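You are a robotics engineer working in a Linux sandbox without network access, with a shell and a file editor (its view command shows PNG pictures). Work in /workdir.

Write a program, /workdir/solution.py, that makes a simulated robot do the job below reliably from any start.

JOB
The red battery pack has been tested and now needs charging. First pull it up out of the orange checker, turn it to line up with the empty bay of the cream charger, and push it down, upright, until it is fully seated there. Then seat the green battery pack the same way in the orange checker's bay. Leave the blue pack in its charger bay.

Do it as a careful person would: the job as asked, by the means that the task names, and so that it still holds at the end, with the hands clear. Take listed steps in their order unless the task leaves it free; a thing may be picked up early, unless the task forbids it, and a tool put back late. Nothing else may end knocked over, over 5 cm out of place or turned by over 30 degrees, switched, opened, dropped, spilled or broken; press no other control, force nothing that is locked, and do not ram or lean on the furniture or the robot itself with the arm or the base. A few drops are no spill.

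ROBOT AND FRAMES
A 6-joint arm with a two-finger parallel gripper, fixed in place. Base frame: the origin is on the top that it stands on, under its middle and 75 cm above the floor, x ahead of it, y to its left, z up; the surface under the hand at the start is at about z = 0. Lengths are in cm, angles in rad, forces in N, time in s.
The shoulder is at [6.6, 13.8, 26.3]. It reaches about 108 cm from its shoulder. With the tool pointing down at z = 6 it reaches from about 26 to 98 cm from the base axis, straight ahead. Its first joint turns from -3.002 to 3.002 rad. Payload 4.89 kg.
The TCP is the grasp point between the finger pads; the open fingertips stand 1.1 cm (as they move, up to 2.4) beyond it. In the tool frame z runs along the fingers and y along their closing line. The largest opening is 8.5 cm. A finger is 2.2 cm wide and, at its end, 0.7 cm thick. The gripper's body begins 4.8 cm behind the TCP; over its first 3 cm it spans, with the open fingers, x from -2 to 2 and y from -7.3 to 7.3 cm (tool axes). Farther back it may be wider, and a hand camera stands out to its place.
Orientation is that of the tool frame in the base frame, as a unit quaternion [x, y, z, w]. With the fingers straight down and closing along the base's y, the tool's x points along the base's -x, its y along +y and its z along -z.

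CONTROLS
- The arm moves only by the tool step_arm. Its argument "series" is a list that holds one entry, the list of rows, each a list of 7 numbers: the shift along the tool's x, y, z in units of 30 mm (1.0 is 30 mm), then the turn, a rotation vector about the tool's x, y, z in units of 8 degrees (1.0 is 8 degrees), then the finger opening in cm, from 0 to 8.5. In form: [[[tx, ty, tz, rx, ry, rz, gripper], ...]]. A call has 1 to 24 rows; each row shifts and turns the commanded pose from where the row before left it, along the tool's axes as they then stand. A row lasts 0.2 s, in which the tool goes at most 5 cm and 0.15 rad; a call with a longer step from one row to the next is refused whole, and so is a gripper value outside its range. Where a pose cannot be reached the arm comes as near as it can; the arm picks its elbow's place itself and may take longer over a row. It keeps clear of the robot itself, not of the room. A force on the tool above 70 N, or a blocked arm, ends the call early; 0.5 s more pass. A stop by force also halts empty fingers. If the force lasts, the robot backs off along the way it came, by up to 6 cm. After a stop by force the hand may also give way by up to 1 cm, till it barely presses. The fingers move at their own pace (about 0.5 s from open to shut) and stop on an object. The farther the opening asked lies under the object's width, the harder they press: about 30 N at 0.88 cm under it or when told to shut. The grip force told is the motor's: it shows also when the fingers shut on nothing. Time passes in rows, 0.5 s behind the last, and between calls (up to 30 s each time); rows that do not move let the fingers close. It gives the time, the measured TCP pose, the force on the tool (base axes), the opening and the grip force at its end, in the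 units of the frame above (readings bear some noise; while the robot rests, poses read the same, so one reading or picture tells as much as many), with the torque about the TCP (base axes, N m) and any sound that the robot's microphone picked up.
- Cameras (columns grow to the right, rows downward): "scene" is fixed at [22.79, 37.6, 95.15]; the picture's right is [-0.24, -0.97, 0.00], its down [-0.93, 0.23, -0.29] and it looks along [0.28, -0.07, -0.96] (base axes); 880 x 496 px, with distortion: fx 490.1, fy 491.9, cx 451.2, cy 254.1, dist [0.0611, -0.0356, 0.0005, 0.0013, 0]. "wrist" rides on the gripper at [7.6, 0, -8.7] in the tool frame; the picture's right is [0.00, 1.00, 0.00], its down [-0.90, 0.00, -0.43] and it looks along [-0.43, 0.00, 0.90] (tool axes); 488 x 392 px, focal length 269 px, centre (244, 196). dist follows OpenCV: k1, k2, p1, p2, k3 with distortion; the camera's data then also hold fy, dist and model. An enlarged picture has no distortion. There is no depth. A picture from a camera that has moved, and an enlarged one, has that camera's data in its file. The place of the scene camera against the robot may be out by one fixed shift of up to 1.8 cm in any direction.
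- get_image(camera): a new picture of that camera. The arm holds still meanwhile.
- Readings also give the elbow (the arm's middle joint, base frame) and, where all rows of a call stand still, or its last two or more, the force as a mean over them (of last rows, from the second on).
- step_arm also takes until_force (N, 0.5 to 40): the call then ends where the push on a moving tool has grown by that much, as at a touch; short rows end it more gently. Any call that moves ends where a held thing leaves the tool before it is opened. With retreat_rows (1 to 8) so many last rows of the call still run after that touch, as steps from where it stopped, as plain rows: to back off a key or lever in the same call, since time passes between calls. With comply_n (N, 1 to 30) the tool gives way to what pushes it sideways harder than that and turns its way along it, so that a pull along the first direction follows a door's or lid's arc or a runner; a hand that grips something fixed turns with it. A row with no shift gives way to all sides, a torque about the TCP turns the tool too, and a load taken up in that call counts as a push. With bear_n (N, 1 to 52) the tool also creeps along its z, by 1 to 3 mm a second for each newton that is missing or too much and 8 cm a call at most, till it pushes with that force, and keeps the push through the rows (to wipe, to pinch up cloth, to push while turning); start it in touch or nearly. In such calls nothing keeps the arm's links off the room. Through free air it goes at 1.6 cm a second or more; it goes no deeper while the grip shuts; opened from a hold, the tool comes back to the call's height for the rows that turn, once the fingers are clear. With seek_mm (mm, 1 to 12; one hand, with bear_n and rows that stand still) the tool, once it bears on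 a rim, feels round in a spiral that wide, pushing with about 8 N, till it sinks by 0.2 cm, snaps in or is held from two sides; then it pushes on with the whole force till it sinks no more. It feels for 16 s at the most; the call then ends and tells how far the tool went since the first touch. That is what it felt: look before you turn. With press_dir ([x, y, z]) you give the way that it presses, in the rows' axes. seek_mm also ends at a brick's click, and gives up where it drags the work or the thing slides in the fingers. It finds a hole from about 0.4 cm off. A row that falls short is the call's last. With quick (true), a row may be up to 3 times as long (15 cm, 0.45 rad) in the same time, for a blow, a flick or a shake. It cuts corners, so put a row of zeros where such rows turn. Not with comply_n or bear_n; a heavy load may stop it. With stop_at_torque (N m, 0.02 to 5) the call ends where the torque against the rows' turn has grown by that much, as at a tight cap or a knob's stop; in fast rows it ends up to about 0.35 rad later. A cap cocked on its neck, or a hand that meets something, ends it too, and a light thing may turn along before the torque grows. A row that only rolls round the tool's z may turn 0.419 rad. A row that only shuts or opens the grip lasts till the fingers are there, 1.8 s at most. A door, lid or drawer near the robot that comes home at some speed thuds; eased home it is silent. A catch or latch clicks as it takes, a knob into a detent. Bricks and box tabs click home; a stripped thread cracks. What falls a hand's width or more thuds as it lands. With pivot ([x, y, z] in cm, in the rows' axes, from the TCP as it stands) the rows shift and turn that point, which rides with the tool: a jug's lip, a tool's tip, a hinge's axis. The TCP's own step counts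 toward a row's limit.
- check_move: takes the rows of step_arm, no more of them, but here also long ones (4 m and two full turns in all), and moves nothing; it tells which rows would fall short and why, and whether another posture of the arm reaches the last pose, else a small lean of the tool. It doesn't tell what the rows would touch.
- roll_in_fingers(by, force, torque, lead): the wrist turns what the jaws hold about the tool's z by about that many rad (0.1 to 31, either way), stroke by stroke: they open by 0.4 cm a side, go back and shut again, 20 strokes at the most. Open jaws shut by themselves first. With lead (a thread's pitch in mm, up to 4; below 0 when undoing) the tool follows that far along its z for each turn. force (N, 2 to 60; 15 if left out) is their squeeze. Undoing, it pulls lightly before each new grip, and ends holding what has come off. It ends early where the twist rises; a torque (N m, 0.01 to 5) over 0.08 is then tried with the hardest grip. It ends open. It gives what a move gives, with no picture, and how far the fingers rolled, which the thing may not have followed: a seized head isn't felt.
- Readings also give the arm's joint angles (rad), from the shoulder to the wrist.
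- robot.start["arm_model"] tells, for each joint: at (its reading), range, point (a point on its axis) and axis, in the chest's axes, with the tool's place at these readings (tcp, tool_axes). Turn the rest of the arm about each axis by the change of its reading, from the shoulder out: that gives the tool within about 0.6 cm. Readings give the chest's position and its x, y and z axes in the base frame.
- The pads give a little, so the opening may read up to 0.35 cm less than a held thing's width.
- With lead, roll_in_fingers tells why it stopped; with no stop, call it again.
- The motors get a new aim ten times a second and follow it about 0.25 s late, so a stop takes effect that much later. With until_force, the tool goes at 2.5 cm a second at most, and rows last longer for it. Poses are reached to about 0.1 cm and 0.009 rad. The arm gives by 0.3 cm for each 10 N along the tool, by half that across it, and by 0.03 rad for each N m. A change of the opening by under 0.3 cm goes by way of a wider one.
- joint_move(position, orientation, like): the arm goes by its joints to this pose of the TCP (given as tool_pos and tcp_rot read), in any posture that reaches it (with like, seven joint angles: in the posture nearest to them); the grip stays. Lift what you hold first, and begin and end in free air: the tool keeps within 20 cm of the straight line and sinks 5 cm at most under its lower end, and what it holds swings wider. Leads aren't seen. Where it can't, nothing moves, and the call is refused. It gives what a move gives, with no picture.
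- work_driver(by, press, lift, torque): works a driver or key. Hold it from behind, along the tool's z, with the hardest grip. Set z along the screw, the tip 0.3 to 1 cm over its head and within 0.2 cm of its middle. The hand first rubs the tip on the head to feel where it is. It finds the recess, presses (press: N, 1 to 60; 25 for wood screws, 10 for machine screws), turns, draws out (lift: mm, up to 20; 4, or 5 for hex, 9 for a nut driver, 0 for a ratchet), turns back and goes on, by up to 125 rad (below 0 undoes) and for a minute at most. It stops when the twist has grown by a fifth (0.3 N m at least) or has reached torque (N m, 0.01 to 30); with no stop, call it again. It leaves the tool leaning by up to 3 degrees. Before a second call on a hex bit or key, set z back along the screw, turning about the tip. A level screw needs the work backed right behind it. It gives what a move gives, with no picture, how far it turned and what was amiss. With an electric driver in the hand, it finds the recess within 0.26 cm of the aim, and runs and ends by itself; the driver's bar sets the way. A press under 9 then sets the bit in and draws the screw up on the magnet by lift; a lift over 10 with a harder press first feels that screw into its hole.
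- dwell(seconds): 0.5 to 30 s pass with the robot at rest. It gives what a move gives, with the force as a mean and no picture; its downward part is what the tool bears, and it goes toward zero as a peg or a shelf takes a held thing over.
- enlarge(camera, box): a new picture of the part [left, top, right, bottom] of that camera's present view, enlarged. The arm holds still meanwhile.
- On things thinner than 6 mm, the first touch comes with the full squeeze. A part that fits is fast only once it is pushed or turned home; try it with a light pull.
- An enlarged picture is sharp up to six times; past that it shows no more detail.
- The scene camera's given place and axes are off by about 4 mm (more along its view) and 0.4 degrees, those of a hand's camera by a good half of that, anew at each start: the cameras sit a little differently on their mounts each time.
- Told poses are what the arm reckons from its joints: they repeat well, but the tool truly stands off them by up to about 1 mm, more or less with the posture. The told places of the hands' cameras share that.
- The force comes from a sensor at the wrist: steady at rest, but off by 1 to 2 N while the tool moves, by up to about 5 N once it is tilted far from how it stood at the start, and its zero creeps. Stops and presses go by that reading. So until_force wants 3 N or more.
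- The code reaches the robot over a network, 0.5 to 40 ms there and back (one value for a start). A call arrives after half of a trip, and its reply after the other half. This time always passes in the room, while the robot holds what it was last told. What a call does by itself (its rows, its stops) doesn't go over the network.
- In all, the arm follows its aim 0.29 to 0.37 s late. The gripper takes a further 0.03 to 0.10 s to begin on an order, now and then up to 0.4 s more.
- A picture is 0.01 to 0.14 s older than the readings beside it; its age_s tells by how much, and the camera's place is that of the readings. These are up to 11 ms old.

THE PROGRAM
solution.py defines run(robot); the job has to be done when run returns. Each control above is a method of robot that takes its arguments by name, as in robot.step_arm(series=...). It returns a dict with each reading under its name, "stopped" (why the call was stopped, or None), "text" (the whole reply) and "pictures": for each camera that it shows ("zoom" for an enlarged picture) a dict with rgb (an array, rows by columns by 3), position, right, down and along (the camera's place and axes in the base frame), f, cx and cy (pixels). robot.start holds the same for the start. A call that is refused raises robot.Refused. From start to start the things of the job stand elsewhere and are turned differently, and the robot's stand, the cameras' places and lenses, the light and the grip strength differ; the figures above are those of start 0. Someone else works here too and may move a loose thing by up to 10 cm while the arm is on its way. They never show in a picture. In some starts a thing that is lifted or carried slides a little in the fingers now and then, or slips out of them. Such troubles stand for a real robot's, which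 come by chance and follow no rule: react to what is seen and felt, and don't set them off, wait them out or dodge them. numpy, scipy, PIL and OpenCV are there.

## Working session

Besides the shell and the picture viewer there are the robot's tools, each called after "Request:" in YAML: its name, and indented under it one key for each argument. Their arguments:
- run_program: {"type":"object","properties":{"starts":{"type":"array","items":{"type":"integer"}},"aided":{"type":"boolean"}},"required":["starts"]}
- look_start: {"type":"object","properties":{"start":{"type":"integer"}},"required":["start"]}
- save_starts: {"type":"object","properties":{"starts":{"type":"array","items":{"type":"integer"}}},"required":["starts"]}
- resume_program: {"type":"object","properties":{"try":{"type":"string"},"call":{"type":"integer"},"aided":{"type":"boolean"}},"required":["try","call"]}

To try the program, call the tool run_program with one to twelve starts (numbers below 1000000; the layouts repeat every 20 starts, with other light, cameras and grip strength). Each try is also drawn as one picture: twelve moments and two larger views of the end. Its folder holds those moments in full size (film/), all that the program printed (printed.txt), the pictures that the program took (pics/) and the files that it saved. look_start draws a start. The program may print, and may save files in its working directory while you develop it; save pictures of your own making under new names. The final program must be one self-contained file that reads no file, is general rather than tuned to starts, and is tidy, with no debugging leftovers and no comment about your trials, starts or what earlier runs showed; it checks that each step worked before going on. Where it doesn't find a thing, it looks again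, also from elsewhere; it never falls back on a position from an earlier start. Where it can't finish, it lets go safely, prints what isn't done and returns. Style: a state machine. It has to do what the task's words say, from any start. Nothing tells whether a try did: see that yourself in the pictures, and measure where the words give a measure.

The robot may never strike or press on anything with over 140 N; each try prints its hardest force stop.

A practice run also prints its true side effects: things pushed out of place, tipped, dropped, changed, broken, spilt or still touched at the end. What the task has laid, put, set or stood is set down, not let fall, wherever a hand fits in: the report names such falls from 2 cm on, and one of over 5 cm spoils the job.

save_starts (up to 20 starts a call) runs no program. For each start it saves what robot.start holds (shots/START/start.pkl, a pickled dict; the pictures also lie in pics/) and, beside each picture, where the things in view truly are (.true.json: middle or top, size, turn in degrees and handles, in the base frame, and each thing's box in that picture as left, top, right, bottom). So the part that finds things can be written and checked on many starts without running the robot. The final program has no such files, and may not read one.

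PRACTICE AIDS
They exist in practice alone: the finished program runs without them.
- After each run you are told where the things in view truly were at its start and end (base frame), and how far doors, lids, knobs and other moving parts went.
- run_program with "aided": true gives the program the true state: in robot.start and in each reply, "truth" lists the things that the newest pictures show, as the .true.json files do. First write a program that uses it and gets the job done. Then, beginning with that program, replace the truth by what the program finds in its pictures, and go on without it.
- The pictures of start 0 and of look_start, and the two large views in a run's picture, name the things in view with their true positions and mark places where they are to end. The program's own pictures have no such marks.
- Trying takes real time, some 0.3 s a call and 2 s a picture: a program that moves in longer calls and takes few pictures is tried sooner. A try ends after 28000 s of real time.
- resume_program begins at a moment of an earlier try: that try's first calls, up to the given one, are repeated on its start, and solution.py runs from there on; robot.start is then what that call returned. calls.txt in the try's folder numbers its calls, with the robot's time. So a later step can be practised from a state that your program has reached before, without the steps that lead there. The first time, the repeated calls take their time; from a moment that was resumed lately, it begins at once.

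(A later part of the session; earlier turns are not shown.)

Request:
run_program:
  starts: [7,5,13,15,16,17]
  aided: true

```text
start 7: the program ran to its end; ended at 146 s after 93 calls; force stops 0; side effects: none; picture: runs/010_start7/film.png
truly, at the start (base frame, cm): battery pack middle [3.0, 79.2, 5.2], turned 0.0 degrees; second charger bay top [23.2, 87.0, 1.6], turned -90.0 degrees; battery pack middle [10.7, 77.0, 3.6], turned -88.0 degrees; soldering station switch middle [40.0, 46.5, 9.4], slid to 0.0 (shut 0.0, open 1.0); soldering iron middle [32.1, 33.0, 4.2], turned -90.0 degrees; heat dial middle [36.1, 43.8, 2.7], turned to 0.0 degrees (shut 0.0, open 180.0); iron cord middle [21.7, 44.0, 0.7]; flux brush middle [29.2, 52.5, 0.4], turned -8.0 degrees; soldering station middle [43.5, 46.0, 4.4], turned -90.0 degrees; lid middle [49.0, 58.5, 14.4], turned -90.0 degrees; iron stand middle [31.0, 33.0, 2.9], turned -90.0 degrees; bench scale tare button middle [12.4, 58.0, 1.9], slid to -0.0 (shut 0.0, open 0.2); rinsing beaker middle [38.0, 60.0, 3.8], turned -90.0 degrees; bench scale middle [21.0, 63.5, 0.9], turned -90.0 degrees; wire offcut middle [27.4, 26.1, 0.1], turned -19.0 degrees; wire offcut middle [16.4, 27.4, 0.1], turned -33.0 degrees
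truly, at the end (base frame, cm): battery pack middle [23.3, 87.2, 5.2], turned -90.0 degrees; second charger bay top [23.2, 87.0, 1.6], turned -90.0 degrees; battery pack middle [3.1, 79.2, 5.2], turned 0.0 degrees; checker bay top [3.0, 79.2, 1.6], turned 0.0 degrees; checker button middle [3.0, 73.2, 1.8], slid to -0.0 (shut 0.0, open 0.2); pack checker middle [3.0, 76.6, 1.9], turned 0.0 degrees; charger switch middle [19.2, 86.3, 2.2], slid to 0.0 (shut 0.0, open 1.0); battery pack middle [23.2, 93.0, 5.2], turned -90.0 degrees; bench scale middle [21.0, 63.5, 0.9], turned -90.0 degrees; pack charger middle [21.1, 90.0, 1.9], turned -90.0 degrees; pack charger plug middle [26.0, 105.8, 12.0], turned 0.0 degrees; pack charger cord middle [24.7, 102.2, 2.6]; board brush middle [38.0, 69.0, 1.7], turned -90.0 degrees
truly, parts that move: soldering station switch slides from 0 (shut) to 10 (open) mm: 0 at the start, 0 to 0 on the way, 0 at the end; heat dial turns from 0 (shut) to 180 (open) degrees: 0 at the start, 0 to 0 on the way, 0 at the end; bench scale tare button slides from 0 (shut) to 2 (open) mm: -0 at the start, -0 to -0 on the way, -0 at the end; checker button slides from 0 (shut) to 2 (open) mm: -0 at the start, -0 to -0 on the way, -0 at the end; charger switch slides from 0 (shut) to 10 (open) mm: 0 at the start, 0 to 0 on the way, 0 at the end
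Done: the red pack is seated in the charger and the green pack in the checker.
surv find plan gras lift carr carr carr inse pres chec find plan gras lift carr carr inse pres chec fina

start 5: the program ran to its end; ended at 185 s after 113 calls; force stops 0; side effects: none; picture: runs/010_start5/film.png
truly, at the start (base frame, cm): battery pack middle [58.1, 53.9, 5.2], turned -45.0 degrees; second charger bay top [77.9, 45.1, 1.6], turned -135.0 degrees; battery pack middle [40.0, 59.4, 3.6], turned 11.0 degrees; checker bay top [58.1, 53.9, 1.6], turned -45.0 degrees; bench scale tare button middle [49.8, 32.2, 1.9], slid to -0.0 (shut 0.0, open 0.2); checker button middle [53.9, 49.6, 1.8], slid to -0.0 (shut 0.0, open 0.2)
truly, at the end (base frame, cm): battery pack middle [78.1, 45.2, 5.2], turned -135.0 degrees; second charger bay top [77.9, 45.1, 1.6], turned -135.0 degrees; battery pack middle [58.2, 53.9, 5.2], turned -45.0 degrees; checker bay top [58.1, 53.9, 1.6], turned -45.0 degrees; checker button middle [53.9, 49.7, 1.8], slid to -0.0 (shut 0.0, open 0.2); pack checker middle [56.3, 52.1, 1.9], turned -45.0 degrees; charger switch middle [74.6, 47.4, 2.2], slid to 0.0 (shut 0.0, open 1.0); bench scale tare button middle [49.8, 32.2, 1.9], slid to -0.0 (shut 0.0, open 0.2); battery pack middle [82.2, 49.4, 5.2], turned -135.0 degrees; bench scale middle [59.8, 30.1, 0.9], turned -135.0 degrees; pack charger middle [78.6, 48.7, 1.9], turned -135.0 degrees; pack charger cord middle [89.7, 54.8, 2.6]; board brush middle [75.7, 21.9, 1.7], turned -135.0 degrees
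truly, parts that move: bench scale tare button slides from 0 (shut) to 2 (open) mm: -0 at the start, -0 to -0 on the way, -0 at the end; checker button slides from 0 (shut) to 2 (open) mm: -0 at the start, -0 to -0 on the way, -0 at the end; charger switch slides from 0 (shut) to 10 (open) mm: 0 at the start, 0 to 0 on the way, 0 at the end; third second parts cabinet drawer slides from 0 (shut) to 125 (open) mm: 0 at the start, 0 to 0 on the way, 0 at the end; third third parts cabinet drawer slides from 0 (shut) to 125 (open) mm: 0 at the start, 0 to 0 on the way, 0 at the end; soldering station switch slides from 0 (shut) to 10 (open) mm: 0 at the start, 0 to 0 on the way, 0 at the end; third right parts cabinet drawer slides from 0 (shut) to 125 (open) mm: 0 at the start, 0 to 0 on the way, 0 at the end; bottom right parts cabinet drawer slides from 0 (shut) to 125 (open) mm: 0 at the start, 0 to 0 on the way, 0 at the end
The red pack slipped from the grip; looking for it.
Done: the red pack is seated in the charger and the green pack in the checker.
surv find plan gras lift carr carr reco find plan gras lift carr lift carr inse pres chec find plan gras lift carr carr inse pres chec fina

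start 13: the program ran to its end; ended at 204 s after 119 calls; force stops 0; side effects: none; picture: runs/010_start13/film.png
truly, at the start (base frame, cm): battery pack middle [8.0, 84.2, 5.2], turned 0.0 degrees; second charger bay top [28.2, 92.0, 1.6], turned -90.0 degrees; battery pack middle [10.9, 60.5, 3.6], turned 67.0 degrees; checker button middle [8.0, 78.2, 1.8], slid to -0.0 (shut 0.0, open 0.2); pack checker middle [8.0, 81.6, 1.9], turned 0.0 degrees; bench scale tare button middle [17.4, 63.0, 1.9], slid to -0.0 (shut 0.0, open 0.2)
truly, at the end (base frame, cm): battery pack middle [28.3, 92.2, 5.2], turned -90.0 degrees; second charger bay top [28.2, 92.0, 1.6], turned -90.0 degrees; battery pack middle [8.1, 84.2, 5.2], turned 0.0 degrees; checker bay top [8.0, 84.2, 1.6], turned 0.0 degrees; checker button middle [8.0, 78.2, 1.8], slid to -0.0 (shut 0.0, open 0.2); pack checker middle [8.0, 81.6, 1.9], turned 0.0 degrees; charger switch middle [24.2, 91.3, 2.2], slid to 0.0 (shut 0.0, open 1.0); battery pack middle [28.2, 98.0, 5.2], turned -90.0 degrees; bench scale middle [26.0, 68.5, 0.9], turned -90.0 degrees; pack charger middle [26.1, 95.0, 1.9], turned -90.0 degrees; pack charger plug middle [31.0, 110.8, 12.0], turned 0.0 degrees; pack charger cord middle [29.7, 107.2, 2.6]; nylon bush middle [51.3, 83.7, 23.4], turned -79.0 degrees; board brush middle [43.0, 74.0, 1.7], turned -90.0 degrees; rubber foot middle [51.3, 73.3, 23.4], turned -105.0 degrees
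truly, parts that move: checker button slides from 0 (shut) to 2 (open) mm: -0 at the start, -0 to -0 on the way, -0 at the end; bench scale tare button slides from 0 (shut) to 2 (open) mm: -0 at the start, -0 to -0 on the way, -0 at the end; charger switch slides from 0 (shut) to 10 (open) mm: 0 at the start, 0 to 0 on the way, 0 at the end; soldering station switch slides from 0 (shut) to 10 (open) mm: 0 at the start, 0 to 0 on the way, 0 at the end; heat dial turns from 0 (shut) to 180 (open) degrees: 0 at the start, 0 to 0 on the way, 0 at the end; second second parts cabinet drawer slides from 0 (shut) to 125 (open) mm: 0 at the start, 0 to 0 on the way, 0 at the end; third second parts cabinet drawer slides from 0 (shut) to 125 (open) mm: 0 at the start, 0 to 0 on the way, 0 at the end; second third parts cabinet drawer slides from 0 (shut) to 125 (open) mm: 0 at the start, 0 to 0 on the way, 0 at the end
The red pack slipped from the grip; looking for it.
Done: the red pack is seated in the charger and the green pack in the checker.
surv find plan gras lift carr carr reco find plan gras lift carr carr inse pres chec find plan gras lift carr carr inse pres chec fina

start 15: the program ran to its end; ended at 214 s after 130 calls; force stops 0; side effects: none; picture: runs/010_start15/film.png
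truly, at the start (base frame, cm): battery pack middle [8.0, 79.2, 5.2], turned 0.0 degrees; second charger bay top [28.2, 87.0, 1.6], turned -90.0 degrees; battery pack middle [-0.7, 61.5, 3.6], turned -77.0 degrees; checker bay top [8.0, 79.2, 1.6], turned 0.0 degrees
truly, at the end (base frame, cm): battery pack middle [28.3, 87.2, 5.2], turned -90.0 degrees; second charger bay top [28.2, 87.0, 1.6], turned -90.0 degrees; battery pack middle [8.1, 79.3, 5.2], turned 0.0 degrees; checker bay top [8.0, 79.2, 1.6], turned 0.0 degrees; checker button middle [8.0, 73.2, 1.8], slid to -0.0 (shut 0.0, open 0.2); pack checker middle [8.0, 76.6, 1.9], turned 0.0 degrees; charger switch middle [24.2, 86.3, 2.2], slid to 0.0 (shut 0.0, open 1.0); battery pack middle [28.2, 93.0, 5.2], turned -90.0 degrees; bench scale middle [26.0, 63.5, 0.9], turned -90.0 degrees; pack charger middle [26.1, 90.0, 1.9], turned -90.0 degrees; pack charger plug middle [31.0, 105.8, 12.0], turned 0.0 degrees; pack charger cord middle [29.7, 102.2, 2.6]; nylon bush middle [51.2, 78.7, 23.4], turned -79.0 degrees; board brush middle [43.0, 69.0, 1.7], turned -90.0 degrees; rubber foot middle [51.3, 68.4, 23.4], turned -105.0 degrees
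truly, parts that move: checker button slides from 0 (shut) to 2 (open) mm: -0 at the start, -0 to -0 on the way, -0 at the end; charger switch slides from 0 (shut) to 10 (open) mm: 0 at the start, 0 to 0 on the way, 0 at the end; bench scale tare button slides from 0 (shut) to 2 (open) mm: -0 at the start, -0 to -0 on the way, -0 at the end; top drawer unit drawer slides from 0 (shut) to 455 (open) mm: 0 at the start, 0 to 0 on the way, 0 at the end; heat dial turns from 0 (shut) to 180 (open) degrees: 0 at the start, 0 to 0 on the way, 0 at the end
The red pack slipped from the grip; looking for it.
The green pack slipped from the grip; looking for it.
Done: the red pack is seated in the charger and the green pack in the checker.
surv find plan gras lift carr carr reco find plan gras lift carr carr inse pres chec find plan gras lift lift carr reco find plan gras lift carr carr inse pres chec fina

start 16: the program ran to its end; ended at 155 s after 96 calls; force stops 0; side effects: none; picture: runs/010_start16/film.png
truly, at the start (base frame, cm): battery pack middle [79.2, -8.0, 5.2], turned -90.0 degrees; second charger bay top [87.0, -28.2, 1.6], turned -180.0 degrees; battery pack middle [62.1, 5.1, 3.6], turned -93.0 degrees; checker bay top [79.2, -8.0, 1.6], turned -90.0 degrees; bench scale tare button middle [58.0, -17.4, 1.9], slid to -0.0 (shut 0.0, open 0.2); checker button middle [73.2, -8.0, 1.8], slid to -0.0 (shut 0.0, open 0.2); iron cord middle [44.0, -26.7, 0.7]; bench scale middle [63.5, -26.0, 0.9], turned -180.0 degrees; pack checker middle [76.6, -8.0, 1.9], turned -90.0 degrees; flux brush middle [52.5, -34.2, 0.4], turned -98.0 degrees; soldering iron middle [33.0, -37.1, 4.2], turned -180.0 degrees; soldering station switch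 middle [46.5, -45.0, 9.4], slid to 0.0 (shut 0.0, open 1.0); iron stand middle [33.0, -36.0, 2.9], turned 180.0 degrees
truly, at the end (base frame, cm): battery pack middle [87.2, -28.2, 5.2], turned -179.0 degrees; second charger bay top [87.0, -28.2, 1.6], turned -180.0 degrees; battery pack middle [79.3, -8.0, 5.2], turned -90.0 degrees; checker bay top [79.2, -8.0, 1.6], turned -90.0 degrees; checker button middle [73.2, -8.0, 1.8], slid to -0.0 (shut 0.0, open 0.2); pack checker middle [76.6, -8.0, 1.9], turned -90.0 degrees; charger switch middle [86.3, -24.2, 2.2], slid to 0.0 (shut 0.0, open 1.0); bench scale tare button middle [58.0, -17.4, 1.9], slid to -0.0 (shut 0.0, open 0.2); bench scale middle [63.5, -26.0, 0.9], turned -180.0 degrees; pack charger middle [90.0, -26.1, 1.9], turned -180.0 degrees; pack charger plug middle [105.8, -31.0, 12.0], turned -90.0 degrees; pack charger cord middle [102.2, -29.7, 2.6]; rubber foot middle [68.4, -51.3, 23.4], turned 165.0 degrees
truly, parts that move: bench scale tare button slides from 0 (shut) to 2 (open) mm: -0 at the start, -0 to -0 on the way, -0 at the end; checker button slides from 0 (shut) to 2 (open) mm: -0 at the start, -0 to -0 on the way, -0 at the end; soldering station switch slides from 0 (shut) to 10 (open) mm: 0 at the start, 0 to 0 on the way, 0 at the end; charger switch slides from 0 (shut) to 10 (open) mm: 0 at the start, 0 to 0 on the way, 0 at the end; top drawer unit drawer slides from 0 (shut) to 455 (open) mm: 0 at the start, 0 to 0 on the way, 0 at the end
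Done: the red pack is seated in the charger and the green pack in the checker.
surv find plan gras lift carr carr carr inse pres chec find plan gras lift lift carr carr inse pres chec fina

start 17: the program ran to its end; ended at 180 s after 107 calls; force stops 0; side effects: none; picture: runs/010_start17/film.png
truly, at the start (base frame, cm): battery pack middle [69.2, -3.0, 5.2], turned -90.0 degrees; second charger bay top [77.0, -23.2, 1.6], turned -180.0 degrees; battery pack middle [34.4, 3.8, 3.6], turned 78.0 degrees; checker bay top [69.2, -3.0, 1.6], turned -90.0 degrees; rubber foot middle [58.4, -46.3, 23.4], turned 165.0 degrees; lid middle [48.5, -49.0, 14.4], turned -180.0 degrees; top right parts cabinet drawer middle [59.0, -51.7, 24.8], slid to 0.0 (shut 0.0, open 12.5); soldering station switch middle [36.5, -40.0, 9.4], slid to 0.0 (shut 0.0, open 1.0); washer middle [60.2, -47.3, 15.9], turned -167.0 degrees; nylon bush middle [68.7, -46.2, 23.4], turned -169.0 degrees; second right parts cabinet drawer middle [59.0, -51.7, 17.5], slid to 0.0 (shut 0.0, open 12.5); rinsing beaker middle [50.0, -38.0, 3.8], turned -180.0 degrees; eight-pin header middle [59.3, -46.4, 8.6], turned 165.0 degrees; flux brush middle [42.5, -29.2, 0.4], turned -98.0 degrees; alcohol bottle middle [48.5, -49.0, 7.4], turned -180.0 degrees; bench scale middle [53.5, -21.0, 0.9], turned -180.0 degrees
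truly, at the end (base frame, cm): battery pack middle [77.2, -23.2, 5.2], turned -180.0 degrees; second charger bay top [77.0, -23.2, 1.6], turned -180.0 degrees; battery pack middle [69.3, -3.1, 5.2], turned -90.0 degrees; checker bay top [69.2, -3.0, 1.6], turned -90.0 degrees; checker button middle [63.2, -3.0, 1.8], slid to -0.0 (shut 0.0, open 0.2); pack checker middle [66.6, -3.0, 1.9], turned -90.0 degrees; charger switch middle [76.3, -19.2, 2.2], slid to 0.0 (shut 0.0, open 1.0); battery pack middle [83.0, -23.2, 5.2], turned -180.0 degrees; bench scale middle [53.5, -21.0, 0.9], turned -180.0 degrees; pack charger middle [80.0, -21.1, 1.9], turned -180.0 degrees; pack charger plug middle [95.8, -26.0, 12.0], turned -90.0 degrees; pack charger cord middle [92.2, -24.7, 2.6]; nylon bush middle [68.7, -46.2, 23.4], turned -169.0 degrees; board brush middle [59.0, -38.0, 1.7], turned -180.0 degrees; rubber foot middle [58.4, -46.3, 23.4], turned 165.0 degrees
truly, parts that move: top right parts cabinet drawer slides from 0 (shut) to 125 (open) mm: 0 at the start, 0 to 0 on the way, 0 at the end; soldering station switch slides from 0 (shut) to 10 (open) mm: 0 at the start, 0 to 0 on the way, 0 at the end; second right parts cabinet drawer slides from 0 (shut) to 125 (open) mm: 0 at the start, 0 to 0 on the way, 0 at the end; checker button slides from 0 (shut) to 2 (open) mm: -0 at the start, -0 to -0 on the way, -0 at the end; charger switch slides from 0 (shut) to 10 (open) mm: 0 at the start, 0 to 0 on the way, 0 at the end; bench scale tare button slides from 0 (shut) to 2 (open) mm: -0 at the start, -0 to -0 on the way, -0 at the end; second left parts cabinet drawer slides from 0 (shut) to 125 (open) mm: 0 at the start, 0 to 0 on the way, 0 at the end;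 second second parts cabinet drawer slides from 0 (shut) to 125 (open) mm: 0 at the start, 0 to 0 on the way, 0 at the end
Done: the red pack is seated in the charger and the green pack in the checker.
surv find plan gras lift carr carr carr inse pres chec find plan gras lift carr carr inse pres chec fina
```

```bash
cd /workdir && ls; cat dev/build.sh; wc -l dev/parts/*; cat dev/parts/1_geometry.py
```

```text
dev
pics
runs
shots
solution.py
start0
cd /workdir; cat dev/parts/*.py > dev/sol.py
case "$1" in
 dev) cat dev/sol.py dev/harness.py $2 > solution.py;;
 final) cp dev/sol.py solution.py;;
esac
python3 -c "import sys; sys.path.insert(0,'dev'); import sol"
  332 dev/parts/1_geometry.py
  398 dev/parts/2_vision.py
  137 dev/parts/3_arm.py
  293 dev/parts/4_plan.py
  490 dev/parts/5_job.py
 1650 total
"""Move the red battery pack from the checker to the charger, then seat the green one in the checker.

The file goes from geometry over seeing, kinematics and planning to the state machine at its end.
Lengths are in cm, angles in rad; a pose is a 4 x 4 matrix in the base frame unless named otherwise.
"""
from collections import Counter
from copy import copy
from dataclasses import dataclass, field, replace
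from enum import Enum, auto
from functools import cache
from itertools import islice, product

import cv2
import numpy as np
from scipy.ndimage import gaussian_filter1d
from scipy.spatial.transform import Rotation

# ------------------------------------------------------------------------------------------------
# Geometry
# ------------------------------------------------------------------------------------------------

X, Y, Z = np.eye(3)
DEG = np.pi / 180
TOOL_DOWN = np.diag([-1.0, 1.0, -1.0])


def turn(rotvec):
    return Rotation.from_rotvec(rotvec).as_matrix()


def rotvec_of(rotation):
    return Rotation.from_matrix(rotation).as_rotvec()


def pose(position=(0, 0, 0), rotation=None):
    result = np.eye(4)
    result[:3, 3] = position
    if rotation is not None:
        result[:3, :3] = rotation
    return result


def inverse(frame):
    return pose(-frame[:3, :3].T @ frame[:3, 3], frame[:3, :3].T)


def apply(frame, points):
    return np.asarray(points, float) @ frame[:3, :3].T + frame[:3, 3]


def shifted(frame, offset):
    return pose(frame[:3, 3] + offset, frame[:3, :3])


def at_height(frame, height):
    return shifted(frame, (height - frame[2, 3]) * Z)


def unit(vector):
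    return vector / max(np.linalg.norm(vector), 1e-9)


def wrap(angle):
    return (angle + np.pi) % (2 * np.pi) - np.pi


def angle_between(a, b):
    return np.arctan2(np.linalg.norm(np.cross(a, b)), a @ b)


def swing(a, b):
    """The rotation vector of the shortest turn that takes direction a to direction b."""
    return unit(np.cross(a, b)) * angle_between(a, b)


def distance(a, b):
    return np.linalg.norm(a[:3, 3] - b[:3, 3])


def twist(a, b):
    return np.linalg.norm(rotvec_of(a[:3, :3].T @ b[:3, :3]))


def between(a, b, share):
    move = inverse(a) @ b
    return a @ pose(share * move[:3, 3], turn(share * rotvec_of(move[:3, :3])))


def yaw_of(frame):
    return np.arctan2(frame[1, 0], frame[0, 0])


def tilt_of(frame):
    return angle_between(frame[:3, 2], Z)


def nearest_on_segment(points, a, b):
    share = np.clip((points - a) @ (b - a) / max((b - a) @ (b - a), 1e-9), 0, 1)
    return a + np.multiply.outer(share, b - a)


def slab_entry(origin, direction, half):
    """Where rays enter the solid |coordinate| <= half (last axis), or infinity where they miss."""
    rate = 1 / np.where(np.abs(direction) < 1e-6, 1e-6, direction)
    middle, spread = -origin * rate, half * np.abs(rate)
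    enter, leave = (middle - spread).max(-1), (middle + spread).min(-1)
    return np.where((enter < leave) & (leave > 0), enter, np.inf)


class Box:
    """A box given by two corners in some frame; a drab one is grey or white."""

    def __init__(self, frame, corner, opposite, drab=True):
        corner, opposite = np.array(corner, float), np.array(opposite, float)
        self.to_local = inverse(frame @ pose((corner + opposite) / 2))
        self.half, self.drab = np.abs(opposite - corner) / 2, drab

    def holds(self, points):
        return (np.abs(apply(self.to_local, points)) < self.half).all(-1)

    def depth(self, origin, rays):
        return slab_entry(apply(self.to_local, origin), rays @ self.to_local[:3, :3].T, self.half)

    def gap(self, points):
        outside = np.abs(apply(self.to_local, points)) - self.half
        return np.linalg.norm(np.maximum(outside, 0), axis=-1).min()


# ------------------------------------------------------------------------------------------------
# The shapes of the things
# ------------------------------------------------------------------------------------------------

# A pack's frame: origin in its middle, x along its width, z up, label and +/- marks on the -y face.
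PACK_HALF = np.array([2.0, 1.1, 3.6])
PACK_ROUNDING = 0.72
PACK_BEVEL = 0.08
SLEEVE_SPAN = (-2.7, 3.2)
LABEL_RECT = (-1.2, 1.2, -1.4, 2.6)
PACK_CORNERS = np.array(list(product((-1, 1), repeat=3))) * PACK_HALF
PACK_POINTS = np.array(list(product((-1, 0, 1), (-1, 1), (-1, -0.5, 0, 0.5, 1)))) * PACK_HALF

# A device's frame: origin on the bench under its middle, z up, display and +/- marks toward -y.
DECK_HEIGHT = 1.6
RIM_HEIGHT = 3.8
BAY_INNER = np.array([2.25, 1.35])
BAY_OUTER = np.array([2.7, 1.8])
BENCH_RGB = (95, 82, 78)
BRIGHTER = np.ones(3) / np.sqrt(3)
ANY_CHANGE = np.zeros(3)
TINT = {"red": unit(np.array([1.0, -1.0, -0.15])), "green": unit(np.array([-1.0, 1.0, 0.0]))}


def rectangle_edges(rect, height, contrast, trim, spacing=0.25):
    """Edge samples round a level rectangle (x0, x1, y0, y1).

    Each sample holds a point, the edge's direction, the way to the inner side, and the change of
    colour from the outer to the inner side.
    """
    x0, x1, y0, y1 = rect
    corners = np.array([[x0, y0, height], [x1, y0, height], [x1, y1, height], [x0, y1, height]])
    samples = []
    for a, b in zip(corners, np.roll(corners, -1, axis=0)):
        along, length = unit(b - a), np.linalg.norm(b - a)
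        for s in np.linspace(trim, length - trim, round((length - 2 * trim) / spacing) + 1):
            samples.append([a + s * along, along, np.cross(Z, along), contrast])
    return np.array(samples)


def facing_away(edges, eye):
    return edges[((eye - edges[:, 0]) * edges[:, 2]).sum(1) > 0]


@dataclass(eq=False)
class Device:
    """The checker or the charger: a flat body with walled bays, a display and one control."""

    name: str
    rgb: tuple
    half: tuple
    bays: tuple
    control: tuple
    panels: tuple
    frame: np.ndarray = None
    free_bay: int = 0

    def seat(self, bay):
        """The pose of a pack that is fully seated in that bay."""
        return self.frame @ pose([*self.bays[bay], DECK_HEIGHT + PACK_HALF[2]])

    def boxes(self, frame=None, hollow=True):
        """The device as boxes; its bays as four walls each, or else as solid blocks."""
        frame = self.frame if frame is None else frame
        (hx, hy), (cx, cy) = self.half, self.control
        (ix, iy), (ox, oy) = BAY_INNER, BAY_OUTER
        drab = np.ptp(self.rgb) < 50
        boxes = [Box(frame, (-hx, -hy, 0), (hx, hy, DECK_HEIGHT), drab),
                 Box(frame, (cx - 0.9, cy - 0.9, 0), (cx + 0.9, cy + 0.9, 2.6))]
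        blocks = [((-ox, -oy, 0), (ox, oy, RIM_HEIGHT))]
        if hollow:
            blocks = [((side * ix, -oy, 0), (side * ox, oy, RIM_HEIGHT)) for side in (-1, 1)]
            blocks += [((-ox, side * iy, 0), (ox, side * oy, RIM_HEIGHT)) for side in (-1, 1)]
        return boxes + [Box(frame @ pose([*bay, 0]), *block, drab)
                        for bay, block in product(self.bays, blocks)]

    def edges(self, eye):
        hx, hy = self.half
        outline = rectangle_edges((-hx, hx, -hy, hy), DECK_HEIGHT - 0.15,
                                  unit(np.subtract(self.rgb, BENCH_RGB)), trim=0.9)
        edges = [facing_away(outline, eye)]
        for rect, rgb, around in self.panels:
            edges.append(rectangle_edges(rect, DECK_HEIGHT + 0.03, unit(np.subtract(rgb, around)),
                                         trim=0.25))
        return np.concatenate(edges)

    def top_view(self, x, y):
        """The colours that the device shows from above at points of its own frame."""
        def within(x0, x1, y0, y1):
            return (x > x0) & (x < x1) & (y > y0) & (y < y1)

        image = np.full(x.shape + (3,), BENCH_RGB, np.float32)
        image[within(-self.half[0], self.half[0], -self.half[1], self.half[1])] = self.rgb
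        for bx, by in self.bays:
            image[(np.abs(x - bx) < BAY_INNER[0]) & (np.abs(y - by) < BAY_INNER[1])] *= 0.55
        for rect, rgb, _ in self.panels:
            image[within(*rect)] = rgb
        image[np.hypot(x - self.control[0], y - self.control[1]) < 0.85] = 65
        return image


def new_checker():
    orange, bezel = (180, 98, 58), (55, 55, 60)
    return Device("checker", orange, half=(3.4, 4.8), bays=((0, 2.6),), control=(0, -3.4),
                  panels=(((-2.55, 2.55, -1.9, 0.3), bezel, orange),
                          ((-2.31, 2.31, -1.66, 0.06), (150, 160, 148), bezel)))


def new_charger():
    cream = (170, 165, 152)
    return Device("charger", cream, half=(6.2, 4.3), bays=((-3, 2.1), (3, 2.1)), control=(3.7, -1.9),
                  panels=(((-5.0, 2.0, -3.1, -1.1), (12, 18, 14), cream),
                          ((3.2, 5.4, -2.65, -1.15), (65, 65, 72), cream)))


def pack_edges(eye, colour):
    """Edge samples of the pack's outline, sleeve and label as seen from a point of its frame."""
    tint, core = TINT[colour], PACK_HALF[:2] - PACK_ROUNDING
    rim = []
    for angle in np.arange(0, 360, 15) * DEG:
        normal = np.array([np.cos(angle), np.sin(angle), 0]).round(9)
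        spans = [[np.sign(n) * c] if n else np.linspace(-c, c, 10)
                 for n, c in zip(normal, core)]
        rim += [(np.array([x, y, 0]) + PACK_ROUNDING * normal, normal) for x, y in product(*spans)]

    samples = []
    for (point, normal), (end, border) in product(rim, zip((-1, 1), SLEEVE_SPAN)):
        along = np.cross(Z, normal)
        facing = normal @ unit(eye - point - border * Z)
        if facing > 0.15:
            samples.append([point + border * Z, along, -end * Z, tint])
        shoulder = point + end * (PACK_HALF[2] - PACK_BEVEL) * Z
        bevel_shows = (normal + end * Z) @ (eye - shoulder) > 0
        if bevel_shows != (facing > 0):
            samples.append([shoulder, along, -normal, ANY_CHANGE])
        elif bevel_shows != (end * eye[2] > PACK_HALF[2]):
            samples.append([shoulder + PACK_BEVEL * (end * Z - normal), along, -normal, ANY_CHANGE])

    for signs, side in product(product((-1, 1), repeat=2), (-1, 1)):
        centre = np.append(core * signs, 0)
        dx, dy = (eye - centre)[:2]
        if np.hypot(dx, dy) > PACK_ROUNDING:
            angle = np.arctan2(dy, dx) + side * np.arccos(PACK_ROUNDING / np.hypot(dx, dy))
            normal = np.array([np.cos(angle), np.sin(angle), 0])
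            if (normal[:2] * signs >= 0).all():
                samples += [[centre + PACK_ROUNDING * normal + z * Z, Z, -normal, tint]
                            for z in np.linspace(SLEEVE_SPAN[0] + 0.2, SLEEVE_SPAN[1] - 0.2, 20)]

    if unit(eye + PACK_HALF[1] * Y)[1] < -0.2:
        label = rectangle_edges(LABEL_RECT, PACK_HALF[1], BRIGHTER, trim=0.3, spacing=0.35)
        label[:, :3] = label[:, :3] @ turn(X * np.pi / 2).T
        samples += list(label)
    return np.array(samples)


def pack_box(frame):
    return Box(frame, -PACK_HALF, PACK_HALF)


def lowest_point(pack):
    """The height of the lowest point of a pack at that pose."""
    core = PACK_HALF - [PACK_ROUNDING, PACK_ROUNDING, 0]
    return pack[2, 3] - np.abs(pack[2, :3]) @ core - PACK_ROUNDING * np.hypot(*pack[2, :2])


def is_in_seat(pack, seat):
    return distance(pack, seat) < 0.7 and twist(pack, seat) < 0.25


def squared_by_pads(pack):
    """A pack's pose in the tool frame once the shutting pads have centred and squared it."""
    across = max(np.vstack([pack[:3, :3].T, -pack[:3, :3].T]), key=lambda axis: axis[1])
    return pose(pack[:3, 3] * [1, 0, 1], turn(swing(across, Y)) @ pack[:3, :3])


def tip_reach(opening):
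    """How far the fingertips stand beyond the TCP; they swing forward as they shut."""
    return np.sqrt(5.7 ** 2 - (opening / 2 - 0.55) ** 2) - 3.27


def hand_blocks(opening):
    """The hand as pairs of box corners in the tool frame."""
    y, tip = opening / 2, tip_reach(opening)
    blocks = [((-2.0, -7.3, -9), (2.0, 7.3, -5.1))]
    for side in (-1, 1):
        blocks += [((-1.1, side * y, tip - 1.8), (1.1, side * (y + 0.8), tip)),
                   ((-1.2, side * y, tip - 3.9), (1.2, side * (y + 1.9), tip - 1.8)),
                   ((-2.0, side * min(y, 1.3), -5.1), (2.0, side * (y + 3.8), tip - 4.6)),
                   ((-2.0, side * y, tip - 4.6), (2.0, side * (y + 2.4), tip - 3.9))]
    return blocks


@cache
def hand_points(opening):
    """Points that fill the fingers, the hand, its camera and its flange, in the tool frame."""
    bulk = [((-2.8, -7.8, -9), (2.8, 7.8, -4.6)), ((-4.8, -4.8, -18), (4.8, 4.8, -7.5)),
            ((4.5, -2.8, -13), (10.8, 2.8, -7.0))]
    points = []
    for blocks, spacing in ((hand_blocks(opening)[1:], 1.1), (bulk, 2.2)):
        for block in blocks:
            points += product(*[np.linspace(a, b, int(np.ceil(abs(b - a) / spacing)) + 1)
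                                for a, b in zip(*block)])
    return np.array(points)
```

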